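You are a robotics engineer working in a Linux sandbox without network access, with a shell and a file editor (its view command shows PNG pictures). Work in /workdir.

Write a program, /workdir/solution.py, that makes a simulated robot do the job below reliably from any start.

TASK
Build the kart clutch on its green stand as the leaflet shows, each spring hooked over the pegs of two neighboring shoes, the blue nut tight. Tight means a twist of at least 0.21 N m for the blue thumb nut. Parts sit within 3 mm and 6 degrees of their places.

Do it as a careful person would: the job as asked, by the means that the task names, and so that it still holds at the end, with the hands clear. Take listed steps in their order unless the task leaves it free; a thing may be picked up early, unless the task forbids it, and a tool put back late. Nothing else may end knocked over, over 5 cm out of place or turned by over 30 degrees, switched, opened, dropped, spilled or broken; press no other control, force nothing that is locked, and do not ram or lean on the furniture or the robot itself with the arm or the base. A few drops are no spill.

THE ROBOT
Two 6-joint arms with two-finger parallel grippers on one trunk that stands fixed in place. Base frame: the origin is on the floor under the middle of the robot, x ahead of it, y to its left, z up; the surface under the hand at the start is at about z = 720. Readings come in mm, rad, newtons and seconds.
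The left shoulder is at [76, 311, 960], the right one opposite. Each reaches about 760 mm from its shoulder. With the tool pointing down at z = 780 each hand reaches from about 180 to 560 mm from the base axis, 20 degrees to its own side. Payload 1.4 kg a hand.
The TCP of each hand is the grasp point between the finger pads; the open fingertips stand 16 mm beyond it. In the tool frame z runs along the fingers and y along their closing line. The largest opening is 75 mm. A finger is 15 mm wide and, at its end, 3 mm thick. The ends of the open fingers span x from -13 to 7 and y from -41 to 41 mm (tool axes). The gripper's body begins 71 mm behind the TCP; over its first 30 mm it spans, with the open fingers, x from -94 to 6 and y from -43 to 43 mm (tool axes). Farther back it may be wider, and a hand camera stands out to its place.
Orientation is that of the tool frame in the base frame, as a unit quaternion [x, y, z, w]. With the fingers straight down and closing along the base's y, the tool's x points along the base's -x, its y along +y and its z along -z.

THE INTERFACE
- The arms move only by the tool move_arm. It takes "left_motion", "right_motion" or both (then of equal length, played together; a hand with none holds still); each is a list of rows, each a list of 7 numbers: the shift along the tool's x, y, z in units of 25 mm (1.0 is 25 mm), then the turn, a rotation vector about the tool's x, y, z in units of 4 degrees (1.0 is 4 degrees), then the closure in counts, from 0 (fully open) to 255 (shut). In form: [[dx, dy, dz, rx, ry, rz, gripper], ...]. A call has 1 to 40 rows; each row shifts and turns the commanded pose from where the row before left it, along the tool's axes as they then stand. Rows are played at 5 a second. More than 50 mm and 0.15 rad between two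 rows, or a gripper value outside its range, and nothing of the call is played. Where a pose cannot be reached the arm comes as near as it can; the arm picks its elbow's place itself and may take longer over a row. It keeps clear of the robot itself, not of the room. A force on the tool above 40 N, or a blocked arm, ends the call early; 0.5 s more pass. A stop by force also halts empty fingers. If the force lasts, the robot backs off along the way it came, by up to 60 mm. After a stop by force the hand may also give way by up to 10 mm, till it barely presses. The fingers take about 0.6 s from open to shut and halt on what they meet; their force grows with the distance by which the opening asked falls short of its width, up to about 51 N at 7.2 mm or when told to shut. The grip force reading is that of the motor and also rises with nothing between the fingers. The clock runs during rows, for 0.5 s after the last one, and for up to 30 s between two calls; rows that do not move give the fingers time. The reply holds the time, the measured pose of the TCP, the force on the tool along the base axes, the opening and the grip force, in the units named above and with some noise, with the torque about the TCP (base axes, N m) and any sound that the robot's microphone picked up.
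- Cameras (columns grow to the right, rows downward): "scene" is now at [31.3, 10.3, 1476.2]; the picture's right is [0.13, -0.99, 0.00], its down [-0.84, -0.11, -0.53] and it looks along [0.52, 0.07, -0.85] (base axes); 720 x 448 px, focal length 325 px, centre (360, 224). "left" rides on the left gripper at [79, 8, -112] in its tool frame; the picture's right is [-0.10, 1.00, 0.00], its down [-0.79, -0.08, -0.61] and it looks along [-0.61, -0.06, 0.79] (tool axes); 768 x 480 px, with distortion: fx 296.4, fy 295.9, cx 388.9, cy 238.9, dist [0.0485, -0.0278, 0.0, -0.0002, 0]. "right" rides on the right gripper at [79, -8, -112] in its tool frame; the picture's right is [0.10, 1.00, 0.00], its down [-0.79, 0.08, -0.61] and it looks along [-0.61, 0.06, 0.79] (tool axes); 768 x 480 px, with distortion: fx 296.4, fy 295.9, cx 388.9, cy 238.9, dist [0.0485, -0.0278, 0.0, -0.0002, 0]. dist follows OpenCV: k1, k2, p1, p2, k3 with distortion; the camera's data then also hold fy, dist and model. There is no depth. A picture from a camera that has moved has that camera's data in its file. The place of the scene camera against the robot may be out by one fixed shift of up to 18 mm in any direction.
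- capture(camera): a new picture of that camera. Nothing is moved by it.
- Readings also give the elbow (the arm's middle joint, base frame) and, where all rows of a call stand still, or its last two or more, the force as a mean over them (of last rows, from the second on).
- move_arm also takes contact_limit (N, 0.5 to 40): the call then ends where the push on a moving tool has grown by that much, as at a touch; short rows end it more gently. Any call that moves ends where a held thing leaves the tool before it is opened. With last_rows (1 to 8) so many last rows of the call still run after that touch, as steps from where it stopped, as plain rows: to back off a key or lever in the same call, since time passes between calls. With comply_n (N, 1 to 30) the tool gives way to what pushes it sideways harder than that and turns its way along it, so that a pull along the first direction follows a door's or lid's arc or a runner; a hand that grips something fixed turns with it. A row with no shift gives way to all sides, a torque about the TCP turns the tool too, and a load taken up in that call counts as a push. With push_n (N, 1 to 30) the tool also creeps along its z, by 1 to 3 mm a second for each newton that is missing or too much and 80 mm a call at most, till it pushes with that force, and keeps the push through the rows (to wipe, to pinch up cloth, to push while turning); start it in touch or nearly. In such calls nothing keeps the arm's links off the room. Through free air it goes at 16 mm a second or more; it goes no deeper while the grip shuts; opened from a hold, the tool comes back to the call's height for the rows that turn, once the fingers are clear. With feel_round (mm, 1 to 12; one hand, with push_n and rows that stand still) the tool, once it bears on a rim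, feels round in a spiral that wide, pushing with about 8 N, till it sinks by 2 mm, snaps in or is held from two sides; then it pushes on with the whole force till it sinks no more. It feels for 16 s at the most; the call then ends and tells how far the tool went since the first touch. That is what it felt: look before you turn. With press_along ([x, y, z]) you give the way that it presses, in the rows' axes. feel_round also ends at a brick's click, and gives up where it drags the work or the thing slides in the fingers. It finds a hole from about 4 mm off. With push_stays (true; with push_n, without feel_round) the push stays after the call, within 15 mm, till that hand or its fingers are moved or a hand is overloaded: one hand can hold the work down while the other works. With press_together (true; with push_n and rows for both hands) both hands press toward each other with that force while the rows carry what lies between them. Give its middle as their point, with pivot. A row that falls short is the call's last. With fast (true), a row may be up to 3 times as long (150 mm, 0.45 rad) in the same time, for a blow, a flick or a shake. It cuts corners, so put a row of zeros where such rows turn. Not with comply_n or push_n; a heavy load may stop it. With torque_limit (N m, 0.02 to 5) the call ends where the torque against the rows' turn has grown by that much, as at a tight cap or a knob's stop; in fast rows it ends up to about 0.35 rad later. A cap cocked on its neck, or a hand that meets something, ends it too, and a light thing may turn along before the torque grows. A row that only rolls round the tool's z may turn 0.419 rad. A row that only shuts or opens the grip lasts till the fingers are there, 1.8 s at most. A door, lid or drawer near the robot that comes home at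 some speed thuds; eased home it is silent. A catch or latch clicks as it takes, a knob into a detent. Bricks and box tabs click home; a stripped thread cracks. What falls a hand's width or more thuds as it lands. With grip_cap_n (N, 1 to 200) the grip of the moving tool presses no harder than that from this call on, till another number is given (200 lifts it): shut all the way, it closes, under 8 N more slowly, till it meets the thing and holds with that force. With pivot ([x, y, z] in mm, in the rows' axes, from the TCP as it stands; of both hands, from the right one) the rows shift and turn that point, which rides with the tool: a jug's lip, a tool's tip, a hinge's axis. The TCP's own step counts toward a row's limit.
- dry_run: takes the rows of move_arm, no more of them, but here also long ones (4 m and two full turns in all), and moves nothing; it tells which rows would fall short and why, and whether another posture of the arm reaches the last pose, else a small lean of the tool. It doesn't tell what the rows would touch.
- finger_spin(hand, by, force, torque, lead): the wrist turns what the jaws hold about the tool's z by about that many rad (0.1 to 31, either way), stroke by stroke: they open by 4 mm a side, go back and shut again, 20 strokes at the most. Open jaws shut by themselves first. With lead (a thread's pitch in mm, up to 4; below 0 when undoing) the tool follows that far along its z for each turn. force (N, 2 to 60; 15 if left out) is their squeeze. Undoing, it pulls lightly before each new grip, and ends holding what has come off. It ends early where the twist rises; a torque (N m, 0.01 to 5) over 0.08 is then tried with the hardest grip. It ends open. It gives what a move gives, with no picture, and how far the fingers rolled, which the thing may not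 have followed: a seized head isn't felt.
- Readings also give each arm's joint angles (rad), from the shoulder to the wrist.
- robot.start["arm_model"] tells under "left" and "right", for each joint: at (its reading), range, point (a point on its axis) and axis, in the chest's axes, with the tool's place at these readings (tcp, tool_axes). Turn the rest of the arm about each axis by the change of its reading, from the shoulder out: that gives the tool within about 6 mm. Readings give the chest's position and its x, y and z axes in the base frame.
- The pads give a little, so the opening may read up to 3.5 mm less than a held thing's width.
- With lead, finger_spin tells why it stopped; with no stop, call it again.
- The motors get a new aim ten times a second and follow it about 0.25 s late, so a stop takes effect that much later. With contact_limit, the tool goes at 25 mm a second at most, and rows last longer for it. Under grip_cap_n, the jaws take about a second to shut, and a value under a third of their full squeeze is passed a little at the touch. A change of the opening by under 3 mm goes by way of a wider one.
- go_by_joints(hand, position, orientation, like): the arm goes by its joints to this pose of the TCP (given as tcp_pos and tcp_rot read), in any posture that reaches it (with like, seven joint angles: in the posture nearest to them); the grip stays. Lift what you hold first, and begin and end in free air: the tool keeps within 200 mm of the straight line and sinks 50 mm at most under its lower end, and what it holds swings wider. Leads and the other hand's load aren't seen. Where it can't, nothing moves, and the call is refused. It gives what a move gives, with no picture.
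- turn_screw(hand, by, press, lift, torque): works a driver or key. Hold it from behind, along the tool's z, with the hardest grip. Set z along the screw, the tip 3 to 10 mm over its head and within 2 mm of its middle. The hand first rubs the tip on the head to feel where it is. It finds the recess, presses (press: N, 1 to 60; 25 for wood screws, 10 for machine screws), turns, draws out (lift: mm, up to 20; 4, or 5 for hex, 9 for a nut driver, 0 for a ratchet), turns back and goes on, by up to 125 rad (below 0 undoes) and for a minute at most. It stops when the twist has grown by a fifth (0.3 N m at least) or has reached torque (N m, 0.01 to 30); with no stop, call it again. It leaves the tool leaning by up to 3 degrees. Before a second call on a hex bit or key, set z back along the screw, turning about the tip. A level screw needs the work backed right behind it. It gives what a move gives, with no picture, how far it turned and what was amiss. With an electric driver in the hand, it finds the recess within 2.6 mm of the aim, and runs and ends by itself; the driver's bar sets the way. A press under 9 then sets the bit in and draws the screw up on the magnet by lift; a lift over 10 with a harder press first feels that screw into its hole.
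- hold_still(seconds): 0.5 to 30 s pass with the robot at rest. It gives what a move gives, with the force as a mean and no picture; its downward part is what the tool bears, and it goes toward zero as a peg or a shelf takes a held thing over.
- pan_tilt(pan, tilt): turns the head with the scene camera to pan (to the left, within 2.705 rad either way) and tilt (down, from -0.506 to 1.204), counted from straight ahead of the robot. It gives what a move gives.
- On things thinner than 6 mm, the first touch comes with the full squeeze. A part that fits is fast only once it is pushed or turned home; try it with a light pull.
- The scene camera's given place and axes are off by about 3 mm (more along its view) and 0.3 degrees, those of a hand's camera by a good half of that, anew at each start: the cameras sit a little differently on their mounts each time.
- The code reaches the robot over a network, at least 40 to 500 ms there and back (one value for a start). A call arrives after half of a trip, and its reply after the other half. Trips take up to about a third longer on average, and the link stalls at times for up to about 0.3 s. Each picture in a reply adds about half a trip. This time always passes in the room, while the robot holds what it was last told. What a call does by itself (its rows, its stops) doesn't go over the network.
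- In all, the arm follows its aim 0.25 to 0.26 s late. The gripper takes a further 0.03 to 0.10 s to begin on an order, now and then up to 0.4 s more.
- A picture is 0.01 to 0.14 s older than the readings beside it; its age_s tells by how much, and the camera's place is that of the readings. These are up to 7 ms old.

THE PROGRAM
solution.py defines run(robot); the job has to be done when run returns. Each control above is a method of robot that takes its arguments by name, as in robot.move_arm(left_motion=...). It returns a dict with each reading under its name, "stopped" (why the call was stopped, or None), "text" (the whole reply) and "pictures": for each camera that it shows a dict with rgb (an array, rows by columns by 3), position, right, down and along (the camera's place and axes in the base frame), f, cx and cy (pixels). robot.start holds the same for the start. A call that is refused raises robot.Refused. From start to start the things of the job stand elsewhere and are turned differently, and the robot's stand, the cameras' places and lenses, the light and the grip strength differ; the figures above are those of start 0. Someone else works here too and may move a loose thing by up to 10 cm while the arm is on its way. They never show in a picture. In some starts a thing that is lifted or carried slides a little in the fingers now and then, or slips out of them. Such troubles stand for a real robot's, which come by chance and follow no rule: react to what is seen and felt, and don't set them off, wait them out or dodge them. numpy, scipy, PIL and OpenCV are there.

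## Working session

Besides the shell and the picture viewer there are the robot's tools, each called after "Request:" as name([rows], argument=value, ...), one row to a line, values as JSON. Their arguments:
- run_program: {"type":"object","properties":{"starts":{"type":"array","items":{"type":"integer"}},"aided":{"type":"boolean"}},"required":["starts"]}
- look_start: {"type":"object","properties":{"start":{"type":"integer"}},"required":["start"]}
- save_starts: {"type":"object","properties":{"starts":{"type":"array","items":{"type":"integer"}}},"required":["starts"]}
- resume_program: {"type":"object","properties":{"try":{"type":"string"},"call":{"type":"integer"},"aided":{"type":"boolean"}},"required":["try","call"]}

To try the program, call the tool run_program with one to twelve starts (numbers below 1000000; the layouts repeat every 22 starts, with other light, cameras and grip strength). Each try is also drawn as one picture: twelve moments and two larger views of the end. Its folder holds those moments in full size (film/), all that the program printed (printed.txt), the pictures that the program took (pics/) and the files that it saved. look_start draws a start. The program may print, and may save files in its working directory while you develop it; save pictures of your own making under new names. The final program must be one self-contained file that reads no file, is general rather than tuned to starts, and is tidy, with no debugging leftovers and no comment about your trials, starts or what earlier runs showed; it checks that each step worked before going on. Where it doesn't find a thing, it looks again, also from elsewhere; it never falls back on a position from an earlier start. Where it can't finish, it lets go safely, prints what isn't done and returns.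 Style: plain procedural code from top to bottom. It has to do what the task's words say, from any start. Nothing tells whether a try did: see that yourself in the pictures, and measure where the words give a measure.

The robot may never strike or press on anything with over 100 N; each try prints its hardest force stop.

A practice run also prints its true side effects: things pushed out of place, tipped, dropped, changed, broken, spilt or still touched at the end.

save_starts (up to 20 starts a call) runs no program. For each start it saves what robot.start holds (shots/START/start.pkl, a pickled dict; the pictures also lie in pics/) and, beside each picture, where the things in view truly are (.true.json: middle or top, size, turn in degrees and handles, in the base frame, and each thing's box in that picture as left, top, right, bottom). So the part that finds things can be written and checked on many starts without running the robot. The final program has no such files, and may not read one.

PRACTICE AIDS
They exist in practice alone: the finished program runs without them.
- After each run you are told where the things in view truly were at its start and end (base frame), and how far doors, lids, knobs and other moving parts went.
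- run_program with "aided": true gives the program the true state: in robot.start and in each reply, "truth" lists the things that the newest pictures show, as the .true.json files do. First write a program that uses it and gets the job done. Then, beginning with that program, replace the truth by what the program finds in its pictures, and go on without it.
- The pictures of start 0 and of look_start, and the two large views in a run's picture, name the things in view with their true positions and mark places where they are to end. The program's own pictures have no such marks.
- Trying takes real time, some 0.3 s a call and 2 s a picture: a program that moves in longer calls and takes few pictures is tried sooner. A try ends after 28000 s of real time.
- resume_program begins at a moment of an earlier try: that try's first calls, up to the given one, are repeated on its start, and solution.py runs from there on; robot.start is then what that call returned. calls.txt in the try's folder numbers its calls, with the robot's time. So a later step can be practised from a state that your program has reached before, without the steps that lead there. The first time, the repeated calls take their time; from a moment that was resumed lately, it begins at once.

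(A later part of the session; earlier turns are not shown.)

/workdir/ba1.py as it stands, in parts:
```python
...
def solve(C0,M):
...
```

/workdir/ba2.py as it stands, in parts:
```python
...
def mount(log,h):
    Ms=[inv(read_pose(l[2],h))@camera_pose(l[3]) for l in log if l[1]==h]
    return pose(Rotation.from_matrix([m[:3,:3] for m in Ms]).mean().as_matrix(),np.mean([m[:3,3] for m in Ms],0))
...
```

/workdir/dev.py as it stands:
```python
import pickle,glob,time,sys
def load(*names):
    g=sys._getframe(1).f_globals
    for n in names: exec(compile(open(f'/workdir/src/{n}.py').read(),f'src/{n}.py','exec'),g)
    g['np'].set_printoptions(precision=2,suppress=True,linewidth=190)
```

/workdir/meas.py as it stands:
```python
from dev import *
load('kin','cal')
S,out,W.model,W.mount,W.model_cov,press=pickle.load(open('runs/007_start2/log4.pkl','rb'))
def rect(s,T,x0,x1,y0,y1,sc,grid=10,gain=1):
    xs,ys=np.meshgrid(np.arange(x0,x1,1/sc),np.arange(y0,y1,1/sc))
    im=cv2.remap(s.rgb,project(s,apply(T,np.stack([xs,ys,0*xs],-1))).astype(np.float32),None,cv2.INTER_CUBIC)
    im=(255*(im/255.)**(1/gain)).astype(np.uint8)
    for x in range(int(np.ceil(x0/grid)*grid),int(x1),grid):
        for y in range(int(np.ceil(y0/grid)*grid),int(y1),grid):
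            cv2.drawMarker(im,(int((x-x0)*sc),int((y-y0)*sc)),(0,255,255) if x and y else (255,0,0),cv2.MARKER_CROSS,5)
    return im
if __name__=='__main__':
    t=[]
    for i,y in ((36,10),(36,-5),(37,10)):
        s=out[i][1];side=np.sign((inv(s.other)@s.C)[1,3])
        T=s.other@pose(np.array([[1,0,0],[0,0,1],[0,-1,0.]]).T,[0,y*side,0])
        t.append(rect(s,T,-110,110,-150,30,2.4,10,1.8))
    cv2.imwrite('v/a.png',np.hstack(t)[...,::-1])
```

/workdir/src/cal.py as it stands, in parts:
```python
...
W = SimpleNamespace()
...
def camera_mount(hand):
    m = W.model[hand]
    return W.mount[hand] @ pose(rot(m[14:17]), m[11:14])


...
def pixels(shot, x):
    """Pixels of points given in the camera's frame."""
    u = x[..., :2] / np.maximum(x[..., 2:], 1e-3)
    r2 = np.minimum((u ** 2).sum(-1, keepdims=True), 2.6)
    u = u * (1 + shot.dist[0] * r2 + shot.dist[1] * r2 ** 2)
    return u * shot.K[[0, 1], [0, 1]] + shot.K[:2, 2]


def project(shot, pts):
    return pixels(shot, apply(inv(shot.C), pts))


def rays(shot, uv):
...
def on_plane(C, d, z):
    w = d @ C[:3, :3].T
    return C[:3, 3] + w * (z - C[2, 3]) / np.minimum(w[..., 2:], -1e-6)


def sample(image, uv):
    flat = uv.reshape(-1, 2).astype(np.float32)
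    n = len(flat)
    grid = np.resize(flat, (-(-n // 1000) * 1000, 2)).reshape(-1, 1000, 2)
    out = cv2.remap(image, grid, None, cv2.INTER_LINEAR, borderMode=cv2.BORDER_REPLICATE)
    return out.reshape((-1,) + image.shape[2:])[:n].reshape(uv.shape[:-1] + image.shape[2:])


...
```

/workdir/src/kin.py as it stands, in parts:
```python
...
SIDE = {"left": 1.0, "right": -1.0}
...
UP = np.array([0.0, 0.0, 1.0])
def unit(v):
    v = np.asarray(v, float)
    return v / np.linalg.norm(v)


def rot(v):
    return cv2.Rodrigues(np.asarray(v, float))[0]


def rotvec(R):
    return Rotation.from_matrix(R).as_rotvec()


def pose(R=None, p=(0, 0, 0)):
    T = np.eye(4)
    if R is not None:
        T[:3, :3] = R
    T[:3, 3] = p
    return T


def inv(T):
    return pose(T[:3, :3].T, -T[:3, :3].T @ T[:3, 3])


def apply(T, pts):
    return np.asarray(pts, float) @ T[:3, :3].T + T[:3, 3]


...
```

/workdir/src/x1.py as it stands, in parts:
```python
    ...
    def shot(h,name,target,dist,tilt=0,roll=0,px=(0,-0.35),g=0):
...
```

View /workdir/v/a.png

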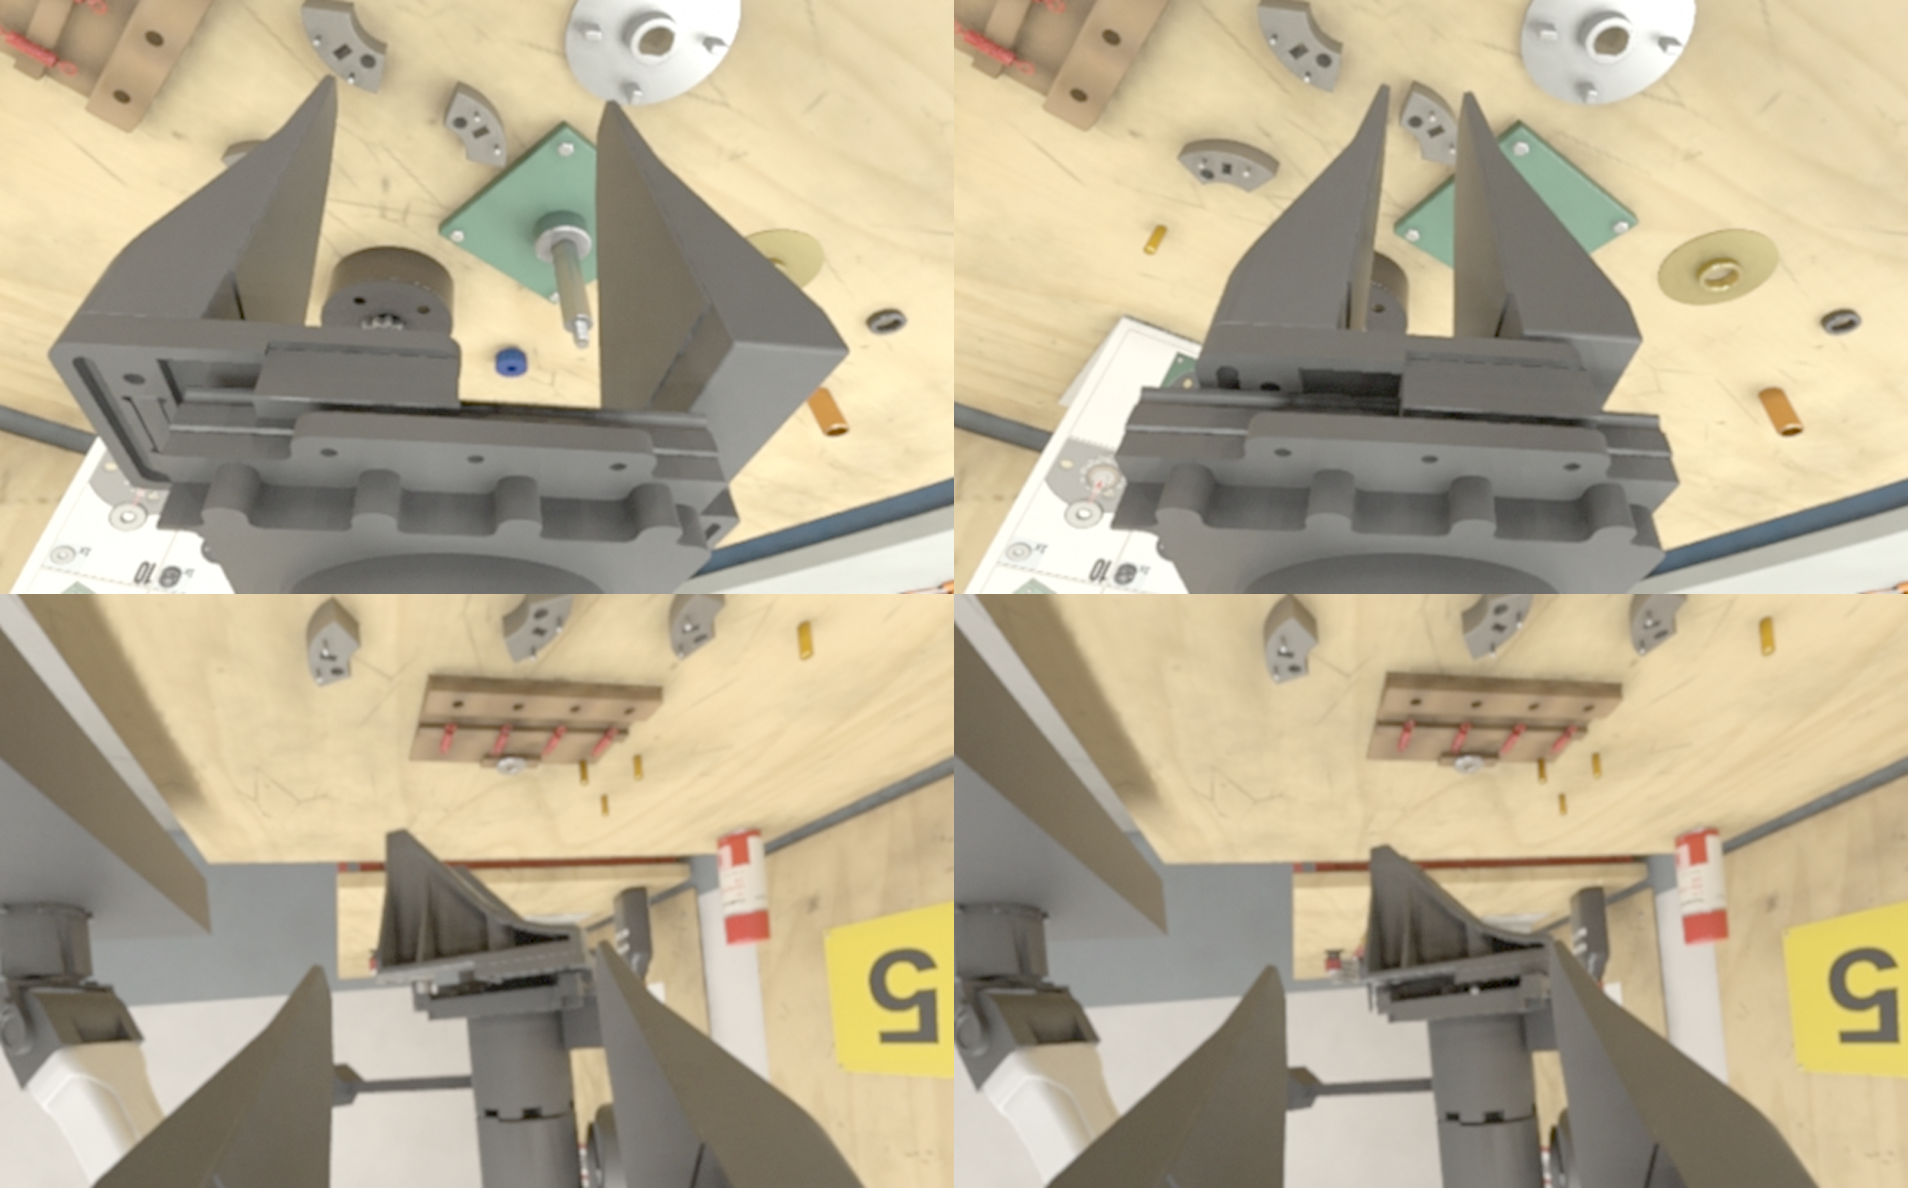

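```bash
cd /workdir && cat > t12.py <<'E'
from meas import *
a,b=out[35][1],out[38][1]
print(a.opening,b.opening,W.mount['right'],camera_mount('right'))
M=camera_mount('right')
def ray(s,p,off=0):
    uv=np.array([(p[0]-off)/1.8+130-.22,p[1]/1.8+150-.22]); return unit(M[:3,:3]@rays(s,uv))
for name,pa,pb,sg in [('tipR',(611,100),(1469,92),1),('outerR',(848,350),(1641,340),1),('kneeR',(826,309),(1627,299),1),('innerR',(737,343),(1527,335),1),('padR',(712,310),(1513,298),1),('tipL',(328,76),(1385,86),-1),('kneeL',(130,243),(1232,272),-1),('baseL',(72,316),(1207,322),-1),('base2L',(50,355),(1197,362),-1),('rackL',(458,345),(1577,349),-1)]:
    d1,d2=ray(a,pa),ray(b,pb,954); sh=np.array([0,sg*(a.opening-b.opening)/2,0])
    t=np.linalg.lstsq(np.c_[d1,-d2],sh,rcond=None)[0]
    X=M[:3,3]+d1*t[0]; print(name,X-[0,sg*a.opening/2,0],np.linalg.norm(d1*t[0]-d2*t[1]-sh).round(2))
# outline of the +x face on the plane x=7.5
for name,pts,sg in [('R outer',[(618,102),(640,135),(665,168),(720,215),(780,265),(826,309),(848,350)],1),('L outer',[(322,80),(290,122),(255,150),(190,200),(130,243),(72,316)],-1),('R in',[(604,103),(640,180),(700,290)],1),('L in',[(333,80),(300,165),(240,268)],-1)]:
    for p in pts:
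        d=ray(a,p); X=M[:3,3]+d*(7.2-M[0,3])/d[0]; print(name,X-[0,sg*a.opening/2,0])
E
python3 t12.py
```

```text
74.9 20.1 [[   0.1    -0.79   -0.61   78.7 ]
 [   1.      0.08    0.06   -7.45]
 [   0.     -0.61    0.79 -112.35]
 [   0.      0.      0.      1.  ]] [[   0.1    -0.79   -0.61   79.97]
 [   1.      0.08    0.06   -8.09]
 [   0.     -0.61    0.79 -114.16]
 [   0.      0.      0.      1.  ]]
tipR [ 5.19  2.43 16.45] 0.03
outerR [  5.82  25.59 -61.39] 0.19
kneeR [  7.19  25.04 -54.21] 0.18
innerR [  6.14   6.36 -61.75] 0.51
padR [  5.08   5.27 -54.53] 0.2
tipL [ 7.46 -0.97 12.22] 0.23
kneeL [  1.9  -25.04 -45.24] 3.64
baseL [  3.19 -25.22 -62.01] 0.5
base2L [  3.18 -24.52 -68.73] 0.29
rackL [  3.08  35.29 -63.48] 1.0
R outer [ 7.2   2.92 12.16]
R outer [ 7.2   5.04 -3.37]
R outer [  7.2    7.55 -16.41]
R outer [  7.2   14.81 -31.4 ]
R outer [  7.2   21.42 -44.45]
R outer [  7.2   25.03 -54.22]
R outer [  7.2   24.27 -62.37]
L outer [ 7.2  -2.15 10.3 ]
L outer [  7.2   -5.11 -10.13]
L outer [  7.2   -9.45 -21.66]
L outer [  7.2  -16.15 -38.42]
L outer [  7.2  -21.35 -49.92]
L outer [  7.2  -22.37 -64.73]
R in [ 7.2  -1.21 10.99]
R in [  7.2    0.31 -21.65]
R in [  7.2    3.23 -52.01]
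L in [ 7.2   0.6  10.81]
L in [  7.2    0.96 -25.57]
L in [  7.2   -1.87 -53.9 ]
```

```bash
cd /workdir && cat > t13.py <<'E'
from meas import *
def tri(obs):
    A=np.zeros((3,3));b=np.zeros(3);L=[]
    for i,(u,v) in obs:
        s=out[i][1];d=unit(s.C[:3,:3]@rays(s,np.array([u,v])));P=np.eye(3)-np.outer(d,d);A+=P;b+=P@s.C[:3,3];L.append((P,s.C[:3,3]))
    X=np.linalg.solve(A,b);return X,[round(np.linalg.norm(P@(X-c)),2) for P,c in L]
def px(k,x,y): return (230+(x-640*k)/2-.25,y/2-.25)
top=tri([(13,px(0,243,361)),(14,px(1,972,210)),(15,px(2,1591,392))]);print(top)
c=top[0]
t=[]
for i in (13,14,15):
    s=out[i][1];v=unit(np.r_[(s.C[:3,3]-c)[:2],0]);x=np.cross(v,UP)
    T=pose(np.c_[x,-UP,np.cross(x,-UP)],[c[0],c[1],0])
    t.append(rect(s,T,-35,35,-850,-710,7,10,1.3))
cv2.imwrite('v/a.png',np.hstack(t)[...,::-1])
t=[]
for i in (13,14,15):
    t.append(rect(out[i][1],pose(None,[c[0],c[1],730]),-80,80,-80,80,3.5,10,1.3))
cv2.imwrite('v/b.png',np.hstack(t)[...,::-1])
E
python3 t13.py
```

```text
(array([444.09,  92.7 , 826.8 ]), [np.float64(1.7), np.float64(0.68), np.float64(1.97)])
```

View /workdir/v/a.png

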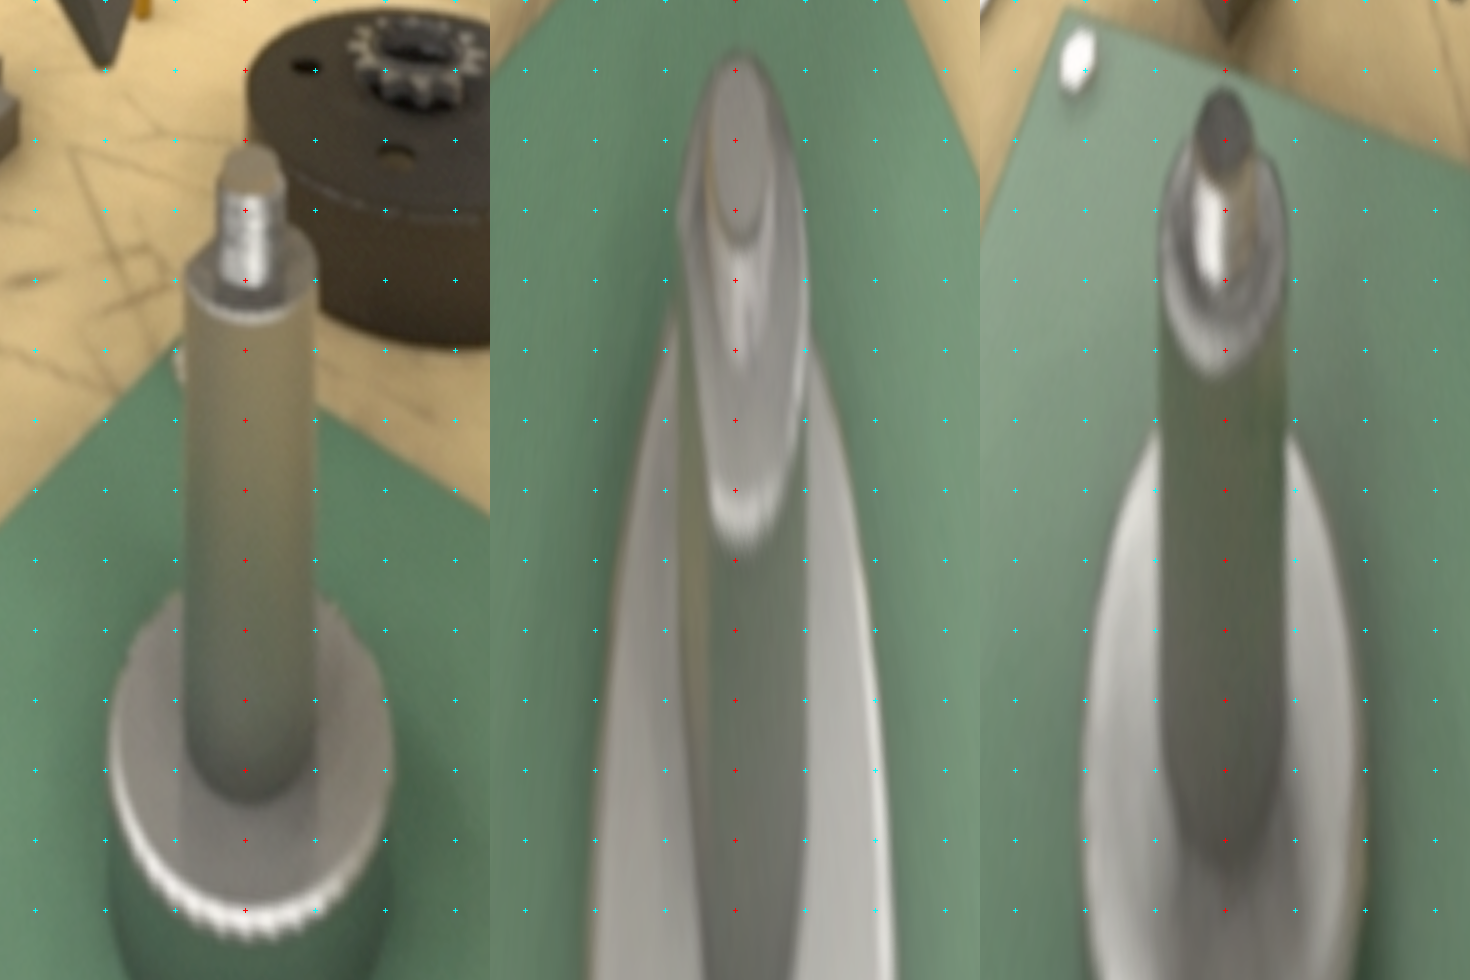

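View /workdir/v/b.png

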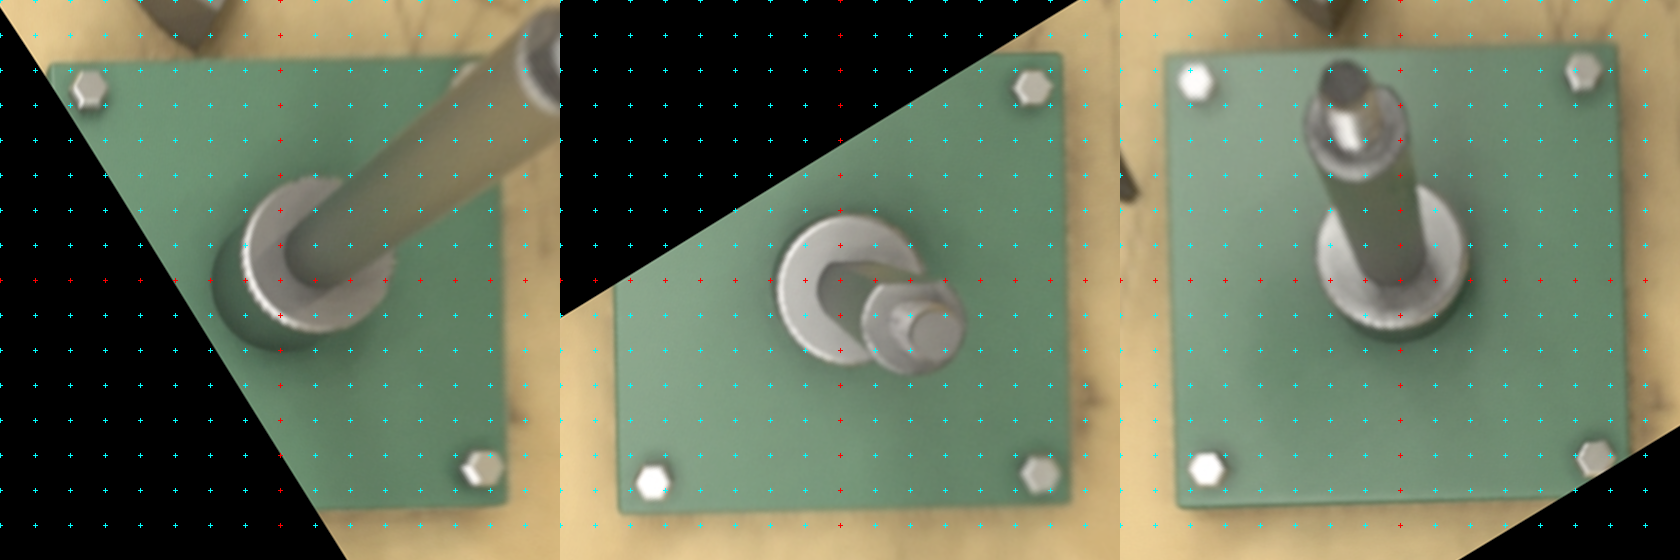

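```bash
cd /workdir && cat > src/shape.py <<'E'
def arc(radius, at=(0, 0), span=180):
    a = np.radians(np.linspace(-span, span, max(14, round(radius * span / 40)), endpoint=span < 180))
    return radius * np.c_[np.cos(a), np.sin(a)] + at


def oblong(length, width, at=(0, 0)):
    return np.array([[1, -1], [1, 1], [-1, 1], [-1, -1]]) * [length / 2, width / 2] + at


def dee(radius, flat):
    """A circle with a flat toward +x."""
    return -arc(radius, span=180 - math.degrees(math.acos(flat / radius)))


def prism(outline, low, high, hole=False, frame=None):
    return SimpleNamespace(outline=outline[::-1] if hole else outline, low=low, high=high, hole=hole, frame=frame)


def prism_edges(p):
    """Points on a prism's edges: place, direction, the normals of the two faces, and whether it shows only as an outline."""
    rows = []
    step = np.roll(p.outline, -1, 0) - p.outline
    along = np.c_[step / np.linalg.norm(step, axis=1)[:, None], np.zeros(len(step))]
    out = np.cross(along, UP)
    height = p.high - p.low
    for i, corner in enumerate(p.outline):
        n = max(1, round(np.linalg.norm(step[i]) / 1.5))
        for k in range(n):
            xy = corner + step[i] * (k + 0.5) / n
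            rows.append([*xy, p.high, *along[i], *out[i], *UP, 0])
            rows.append([*xy, p.low, *along[i], *out[i], *-UP, 0])
        n = round(height / 2)
        for k in range(n if n > 1 else 0):
            rows.append([*corner, p.low + height * (k + 0.5) / n, *UP, *out[i - 1], *out[i], out[i] @ out[i - 1] > 0.8])
    rows = np.array(rows)
    if p.frame is not None:
        rows[:, :12] = (rows[:, :12].reshape(-1, 3) @ p.frame[:3, :3].T).reshape(-1, 12)
        rows[:, :3] += p.frame[:3, 3]
    return rows


def solid(*prisms):
    """A part made of prisms: its edges and a map of its heights, at four cells to the millimetre."""
    edges = [prism_edges(p) for p in prisms]
    rows = np.vstack(edges)
    half = math.ceil(abs(rows[:, :2]).max()) + 2
    relief = np.zeros((8 * half, 8 * half), np.float32)
    for p in prisms:
        if p.frame is None:
            cv2.fillPoly(relief, [np.round((p.outline + half) * 64).astype(np.int32)], p.low if p.hole else p.high, shift=4)
    return SimpleNamespace(points=rows[:, :3], along=rows[:, 3:6], faces=rows[:, 6:12].reshape(-1, 2, 3), smooth=rows[:, 12] > 0, relief=relief, half=half,
                           height=rows[:, 2].max(), radius=np.linalg.norm(rows[:, :2], axis=1).max(), prisms=prisms, owner=np.repeat(np.arange(len(edges)), [len(e) for e in edges]))


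def ring(outer, inner, high):
    return prism(arc(outer), 0, high), prism(arc(inner), 0, high, hole=True)


def turn(angle, p=(0, 0, 0)):
    return pose(rot(UP * angle), p)


LUG = 35.0
PEG = np.array([5.0, 14.4])
POCKET = np.array([-7.0, 12.0])
EYE = 18.8
QUARTERS = [k * math.pi / 2 for k in range(4)]
SHAPES = {
    "stand": solid(prism(oblong(130, 130), 0, 10), prism(arc(20), 10, 24), prism(dee(9.5, 7), 24, 92), prism(arc(4.8), 92, 106)),
    "spacer": solid(*ring(15, 10, 8)),
    "plate": solid(prism(arc(48), 0, 5), prism(arc(13.3), 5, 18), prism(dee(9.9, 7.5), 0, 18, hole=True),
                   *[prism(oblong(9, 4.5, (LUG, 0)) @ rot(UP * a)[:2, :2].T, 5, 18) for a in QUARTERS]),
    "shoe": solid(prism(np.vstack([arc(48, (-LUG, 0), 42), arc(22, (-LUG, 0), 42)[::-1]]), 0, 16), prism(oblong(11, 6.4), 0, 16, hole=True),
                  prism(arc(4.85, POCKET), 0, 16, hole=True), prism(arc(1.5, PEG), 16, 24), prism(arc(1.5, PEG * [1, -1]), 16, 24)),
    "weight": solid(prism(arc(4.5), 0, 25)),
    "spring": solid(prism(arc(3.6), -12, 12, frame=pose(rot([0, math.pi / 2, 0]), [0, 0, 4])),
                    *[prism(arc(r, (x, 0)), 3.8, 4.2, hole=r < 3) for x in (-EYE, EYE) for r in (4, 2.7)]),
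    "bush": solid(*ring(12.5, 10, 40)),
    "guard": solid(prism(arc(46), 0, 2), prism(arc(16), 2, 10), prism(arc(13), 0, 10, hole=True)),
    "drum": solid(prism(arc(53), 0, 32), prism(arc(16), 32, 50), prism(arc(13), 0, 50, hole=True)),
    "washer": solid(*ring(15, 5.5, 3)),
    "nut": solid(*ring(16, 5, 16)),
}
E
cat > src/see.py <<'E'
def thing(kind, T):
    return SimpleNamespace(kind=kind, shape=SHAPES[kind], T=T)


def hidden(points, eye, things):
    """Which points have one of the things between them and the eye."""
    blocked = np.zeros(len(points), bool)
    for other in things:
        shape, to_part = other.shape, inv(other.T)
        p, e = apply(to_part, points), apply(to_part, eye)
        d = (e - p) / np.linalg.norm(e - p, axis=1)[:, None] + 1e-9
        ends = (np.array([[-shape.half, -shape.half, 0], [shape.half, shape.half, shape.height]])[:, None] - p) / d
        near, far = np.maximum(ends.min(0).max(1), 0.6), ends.max(0).min(1)
        at = np.flatnonzero((far > near) & ~blocked)
        t = near[at, None] + (far - near)[at, None] * np.linspace(0, 1, 48) ** 1.5
        x = p[at, None] + t[..., None] * d[at, None]
        cell = np.clip(np.round((x[..., :2] + shape.half) * 4).astype(int), 0, 8 * shape.half - 1)
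        blocked[at] = ((x[..., 2] > 0) & (x[..., 2] < shape.relief[cell[..., 1], cell[..., 0]])).any(1)
    return blocked


def free_view(shot):
    """Where the picture is not covered by the hand's own gripper."""
    mask = np.zeros(shot.rgb.shape[:2], np.uint8)
    mask[3:-3, 3:-3] = 1
    if shot.hand in SIDE:
        to_camera = inv(camera_mount(shot.hand))
        for piece in gripper_corners(shot.opening)[:-2]:
            uv = pixels(shot, apply(to_camera, piece))
            cv2.fillConvexPoly(mask, cv2.convexHull(np.round(uv).astype(np.int32)), 0)
    return cv2.erode(mask, np.ones((7, 7), np.uint8))


def prepare(shot):
    rgb = shot.rgb.astype(np.float32)
    shot.soft = cv2.GaussianBlur(np.sqrt(rgb / np.median(rgb[:200]) + 0.05), (0, 0), 0.7)
    shot.free = free_view(shot)
    return shot


def visible_edges(shot, group, others=()):
    """Places and directions of those edge points of a group of things that the picture should show."""
    eye = shot.C[:3, 3]
    found = []
    for part in group:
        shape = part.shape
        facing = np.einsum("nfk,nk->nf", shape.faces, apply(inv(part.T), eye) - shape.points) > 0
        at = np.flatnonzero(np.where(shape.smooth, facing[:, 0] != facing[:, 1], facing.any(1)))
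        points = apply(part.T, shape.points[at])
        uv = np.round(project(shot, points)).astype(int)
        ok = shot.free[np.clip(uv[:, 1], 0, shot.free.shape[0] - 1), np.clip(uv[:, 0], 0, shot.free.shape[1] - 1)] > 0
        at = at[ok]
        lifted = shape.points[at] + 0.4 * shape.faces[at, 0] + 0.4 * shape.faces[at, 1] * [1, 1, 0] + 0.2 * UP
        at = at[~hidden(apply(part.T, lifted), eye, list(group) + list(others))]
        found.append(np.c_[apply(part.T, shape.points[at]), shape.along[at] @ part.T[:3, :3].T, at])
    found = np.vstack(found)
    return found[:, :3], found[:, 3:6], found[:, 6].astype(int)


def edge_offsets(shot, points, along, spread):
    """For each edge point: how far across it the picture has an edge, how clear that is, and the way across."""
    uv = project(shot, points)
    run = project(shot, points + along) - uv
    run /= np.linalg.norm(run, axis=1)[:, None] + 1e-9
    across = run[:, ::-1] * [1, -1]
    steps = np.arange(-2.5 * spread - 1, 2.5 * spread + 1.01, 0.5)
    line = uv[:, None] + steps[:, None] * across[:, None]
    profile = sum(sample(shot.soft, line + k * run[:, None]) for k in (-1, 0, 1)) / 3
    slope = np.linalg.norm(profile[:, 2:] - profile[:, :-2], axis=-1)
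    a, b, c = slope[:, :-2], slope[:, 1:-1], slope[:, 2:]
    offset = steps[2:-2] + 0.25 * (c - a) / np.maximum(2 * b - a - c, 1e-9)
    clear = np.where((b >= a) & (b > c), b ** 2 / (b ** 2 + 0.03 ** 2), 0)
    best = np.argmax(clear * np.sqrt(b) * np.exp(-0.5 * (steps[2:-2] / spread) ** 2), axis=1)[:, None]
    clear = np.take_along_axis(clear, best, 1)[:, 0]
    return np.where(clear > 0, np.take_along_axis(offset, best, 1)[:, 0], 0), clear, across


def fit(shot, group, frame, sigma, others=(), spread=3.0):
    """Moves a rigid group of things onto the picture's edges. sigma: how far it may shift and turn in the given frame.
    Returns the motion, the share of edge points that agree and their number."""
    x, move = np.zeros(6), np.eye(4)
    for step in range(12):
        if step in (0, 4, 8):
            moved = [thing(part.kind, move @ part.T) for part in group]
            points, along, _ = visible_edges(shot, moved, others)
            if len(points) < 8:
                return move, 0.0, 0
            points, along = apply(inv(move), points), along @ move[:3, :3]
        now = apply(move, points)
        reach = max(0.8, spread * 0.78 ** step)
        offset, clear, across = edge_offsets(shot, now, along @ move[:3, :3].T, reach)
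        uv = project(shot, now)
        slope = np.stack([((project(shot, now + 0.1 * axis) - uv) * across).sum(1) * 10 for axis in frame[:3, :3].T], 1)
        J = np.c_[slope, np.cross(apply(inv(frame), now) - x[:3], slope)]
        w = clear / (1 + (offset / reach) ** 2) ** 2 * min(1, 60 / len(points)) / 0.5 ** 2
        prior = np.asarray(sigma, float) ** -2
        x = x + np.linalg.solve(J.T @ (J * w[:, None]) + np.diag(prior), J.T @ (w * offset) - prior * x)
        move = frame @ pose(rot(x[3:]), x[:3]) @ inv(frame)
    return move, float(np.mean(clear * np.exp(-0.5 * (offset / 0.9) ** 2))), len(points)


def search(shot, part, radius, yaws=(0.0,), others=()):
    """Tries all level shifts within a radius, at the given turns. Returns the best pose."""
    centre = apply(part.T, [0, 0, 0.7 * part.shape.height])
    cell = max(0.6, np.linalg.norm(centre - shot.C[:3, 3]) / shot.K[0, 0] * 1.2)
    r = math.ceil(radius / cell)
    n = r + math.ceil((part.shape.radius + 1.5 * part.shape.height) / cell)
    xs, ys = np.meshgrid(np.arange(-n, n + 1) * cell, np.arange(-n, n + 1) * cell)
    uv = project(shot, centre + np.stack([xs, ys, 0 * xs], -1))
    flat, free = sample(shot.soft, uv), sample(shot.free, uv)
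    gx, gy = cv2.Sobel(flat, -1, 1, 0) / 8, cv2.Sobel(flat, -1, 0, 1) / 8
    maps = []
    for a in np.arange(12) * math.pi / 12:
        across = ((gy * math.cos(a) - gx * math.sin(a)) ** 2).sum(-1)
        lengthwise = ((gx * math.cos(a) + gy * math.sin(a)) ** 2).sum(-1)
        strength = (across - lengthwise) / (across + 4 * lengthwise + 0.03 ** 2)
        maps.append(cv2.GaussianBlur(np.where(free > 0, np.maximum(strength, 0), 0.2).astype(np.float32), (0, 0), 0.7))
    best = (-1.0, part.T)
    for yaw in yaws:
        T = pose(None, centre) @ turn(yaw) @ pose(None, -centre) @ part.T
        points, along, _ = visible_edges(shot, [thing(part.kind, T)], others)
        keep = slice(None, None, max(1, len(points) // 150))
        a, b = (on_plane(shot.C, apply(inv(shot.C), p[keep]), centre[2])[:, :2] for p in (points, points + along))
        bins = np.round(np.arctan2(*(b - a).T[::-1]) * 12 / math.pi).astype(int) % 12
        total = np.zeros((2 * r + 1, 2 * r + 1), np.float32)
        for k, (i, j) in zip(bins, np.clip(np.round((a - centre[:2]) / cell).astype(int) + n - r, 0, 2 * (n - r))):
            total += maps[k][j:j + 2 * r + 1, i:i + 2 * r + 1]
        _, score, _, at = cv2.minMaxLoc(total / (len(a) + 5))
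        if score > best[0]:
            best = (score, pose(None, np.r_[(np.array(at) - r) * cell, 0]) @ T)
    return best[1]
E
cat > src/hand.py <<'E'
def slab(*levels):
    """Corners of a convex piece, from rectangles given as (z, x0, x1, y0, y1)."""
    return np.array([[x, y, z] for z, x0, x1, y0, y1 in levels for x in (x0, x1) for y in (y0, y1)], float)


FINGER = [slab((16, -6.5, 6.5, 0, 3), (-16, -35, 7.5, 0, 8)), slab((-16, -35, 7.5, 0, 8), (-42, -60, 8, 0, 21), (-53, -86, 8, 0, 26), (-70, -92, 8, 0, 26))]
BODY = [slab((-61, -92, 8, -40, 40), (-101, -94, 8, -43, 43)), slab((-100, -80, -8, -36, 36), (-200, -80, -8, -36, 36)), slab((-108, 0, 86, -21, 21), (-136, 0, 86, -21, 21))]


def gripper_corners(opening):
    fingers = [(piece + [0, opening / 2, 0]) * [1, side, 1] for side in (1, -1) for piece in FINGER]
    return fingers + BODY
E
cat > dims.py <<'E'
from dev import *
load('kin','cal','shape','hand','see')
S,out,W.model,W.mount,W.model_cov,press=pickle.load(open('runs/007_start2/log4.pkl','rb'))
def draw(s,group,others=(),sc=5,size=None):
    P,A,_=visible_edges(s,group,others); uv=project(s,P)
    c=(uv.min(0)+uv.max(0))/2; h=size or (uv.max(0)-uv.min(0)).max()/2+8; sc=240/h
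    M=np.array([[sc,0,240-sc*c[0]],[0,sc,240-sc*c[1]]])
    im=cv2.warpAffine(s.rgb,M,(480,480),flags=cv2.INTER_CUBIC); im=(255*(im/255.)**.7).astype(np.uint8)
    for p in uv@M[:,:2].T+M[:,2]: cv2.circle(im,tuple(np.round(p*16).astype(int)),14,(0,255,255),-1,cv2.LINE_AA,4)
    return im
def sheet(t,name,cols=4):
    t=t+[0*t[0]]*(-len(t)%cols); cv2.imwrite(name,np.vstack([np.hstack(t[i:i+cols]) for i in range(0,len(t),cols)])[...,::-1])
guess={'spacer':(353,403,720,0),'bush':(453,478,720,0),'guard':(389,266,720,0),'plate':(322,27,720,35),'stand':(459,98,720,-90),'drum':(609,55,720,0),'nut':(625,210,720,0),'shoe':(311,-139,720,170),'spring':(408,-232,731,-89),'washer':(483,-279,732,0)}
def fitall(kinds):
    R=[]
    for i,(name,s) in enumerate(out):
        if name not in kinds: continue
        prepare(s);g=guess[name];p=thing(name,turn(math.radians(g[3]),[g[0]-15,g[1]-5,g[2]]));t=time.time()
        p.T=search(s,p,22 if name!='nut' else 40,np.radians(np.arange(-12,13,4)) if name in('plate','shoe','spring','stand') else (0,))
        m,q,n=fit(s,[p],p.T,[3,3,.7,.003,.003,.1 if name in('plate','shoe','spring','stand') else 1e-4]);p.T=m@p.T
        print(i,name,p.T[:3,3],np.degrees(rotvec(p.T[:3,:3])),round(q,2),n,round(time.time()-t,2));R.append((s,p))
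    return R
if __name__=='__main__':
    R=fitall(sys.argv[1:]); sheet([draw(s,[p]) for s,p in R],'v/a.png')
E
python3 dims.py stand plate shoe drum nut
```

```text
9 plate [304.34  22.25 719.41] [-0.07  0.09 33.68] 0.65 507 0.23
10 plate [305.55  23.55 720.51] [-0.06 -0.04 33.52] 0.56 545 0.22
11 plate [303.94  23.13 720.09] [ 0.02 -0.03 33.44] 0.6 481 0.22
12 plate [303.47  22.32 719.57] [-0.08  0.06 33.74] 0.62 613 0.21
13 stand [444.46  93.27 718.81] [ -0.15   0.26 -91.18] 0.58 516 0.85
14 stand [444.06  93.47 720.14] [ -0.07   0.11 -91.11] 0.67 551 0.7
15 stand [442.96  90.22 719.51] [ -0.03   0.1  -91.36] 0.69 689 0.67
16 drum [593.83  44.84 722.35] [-0.05 -0.02 -0.  ] 0.59 480 0.18
17 nut [600.34 186.13 717.52] [ 0.03  0.08 -0.  ] 0.61 147 0.07
23 shoe [ 287.19 -142.47  719.34] [ -0.02   0.02 170.02] 0.51 302 0.12
24 shoe [ 287.44 -143.16  720.4 ] [ -0.06  -0.05 168.25] 0.69 264 0.14
25 shoe [ 285.99 -139.91  719.11] [ -0.06  -0.02 169.02] 0.63 306 0.13
26 shoe [ 286.54 -141.49  720.02] [  0.12  -0.03 168.19] 0.64 303 0.14
```

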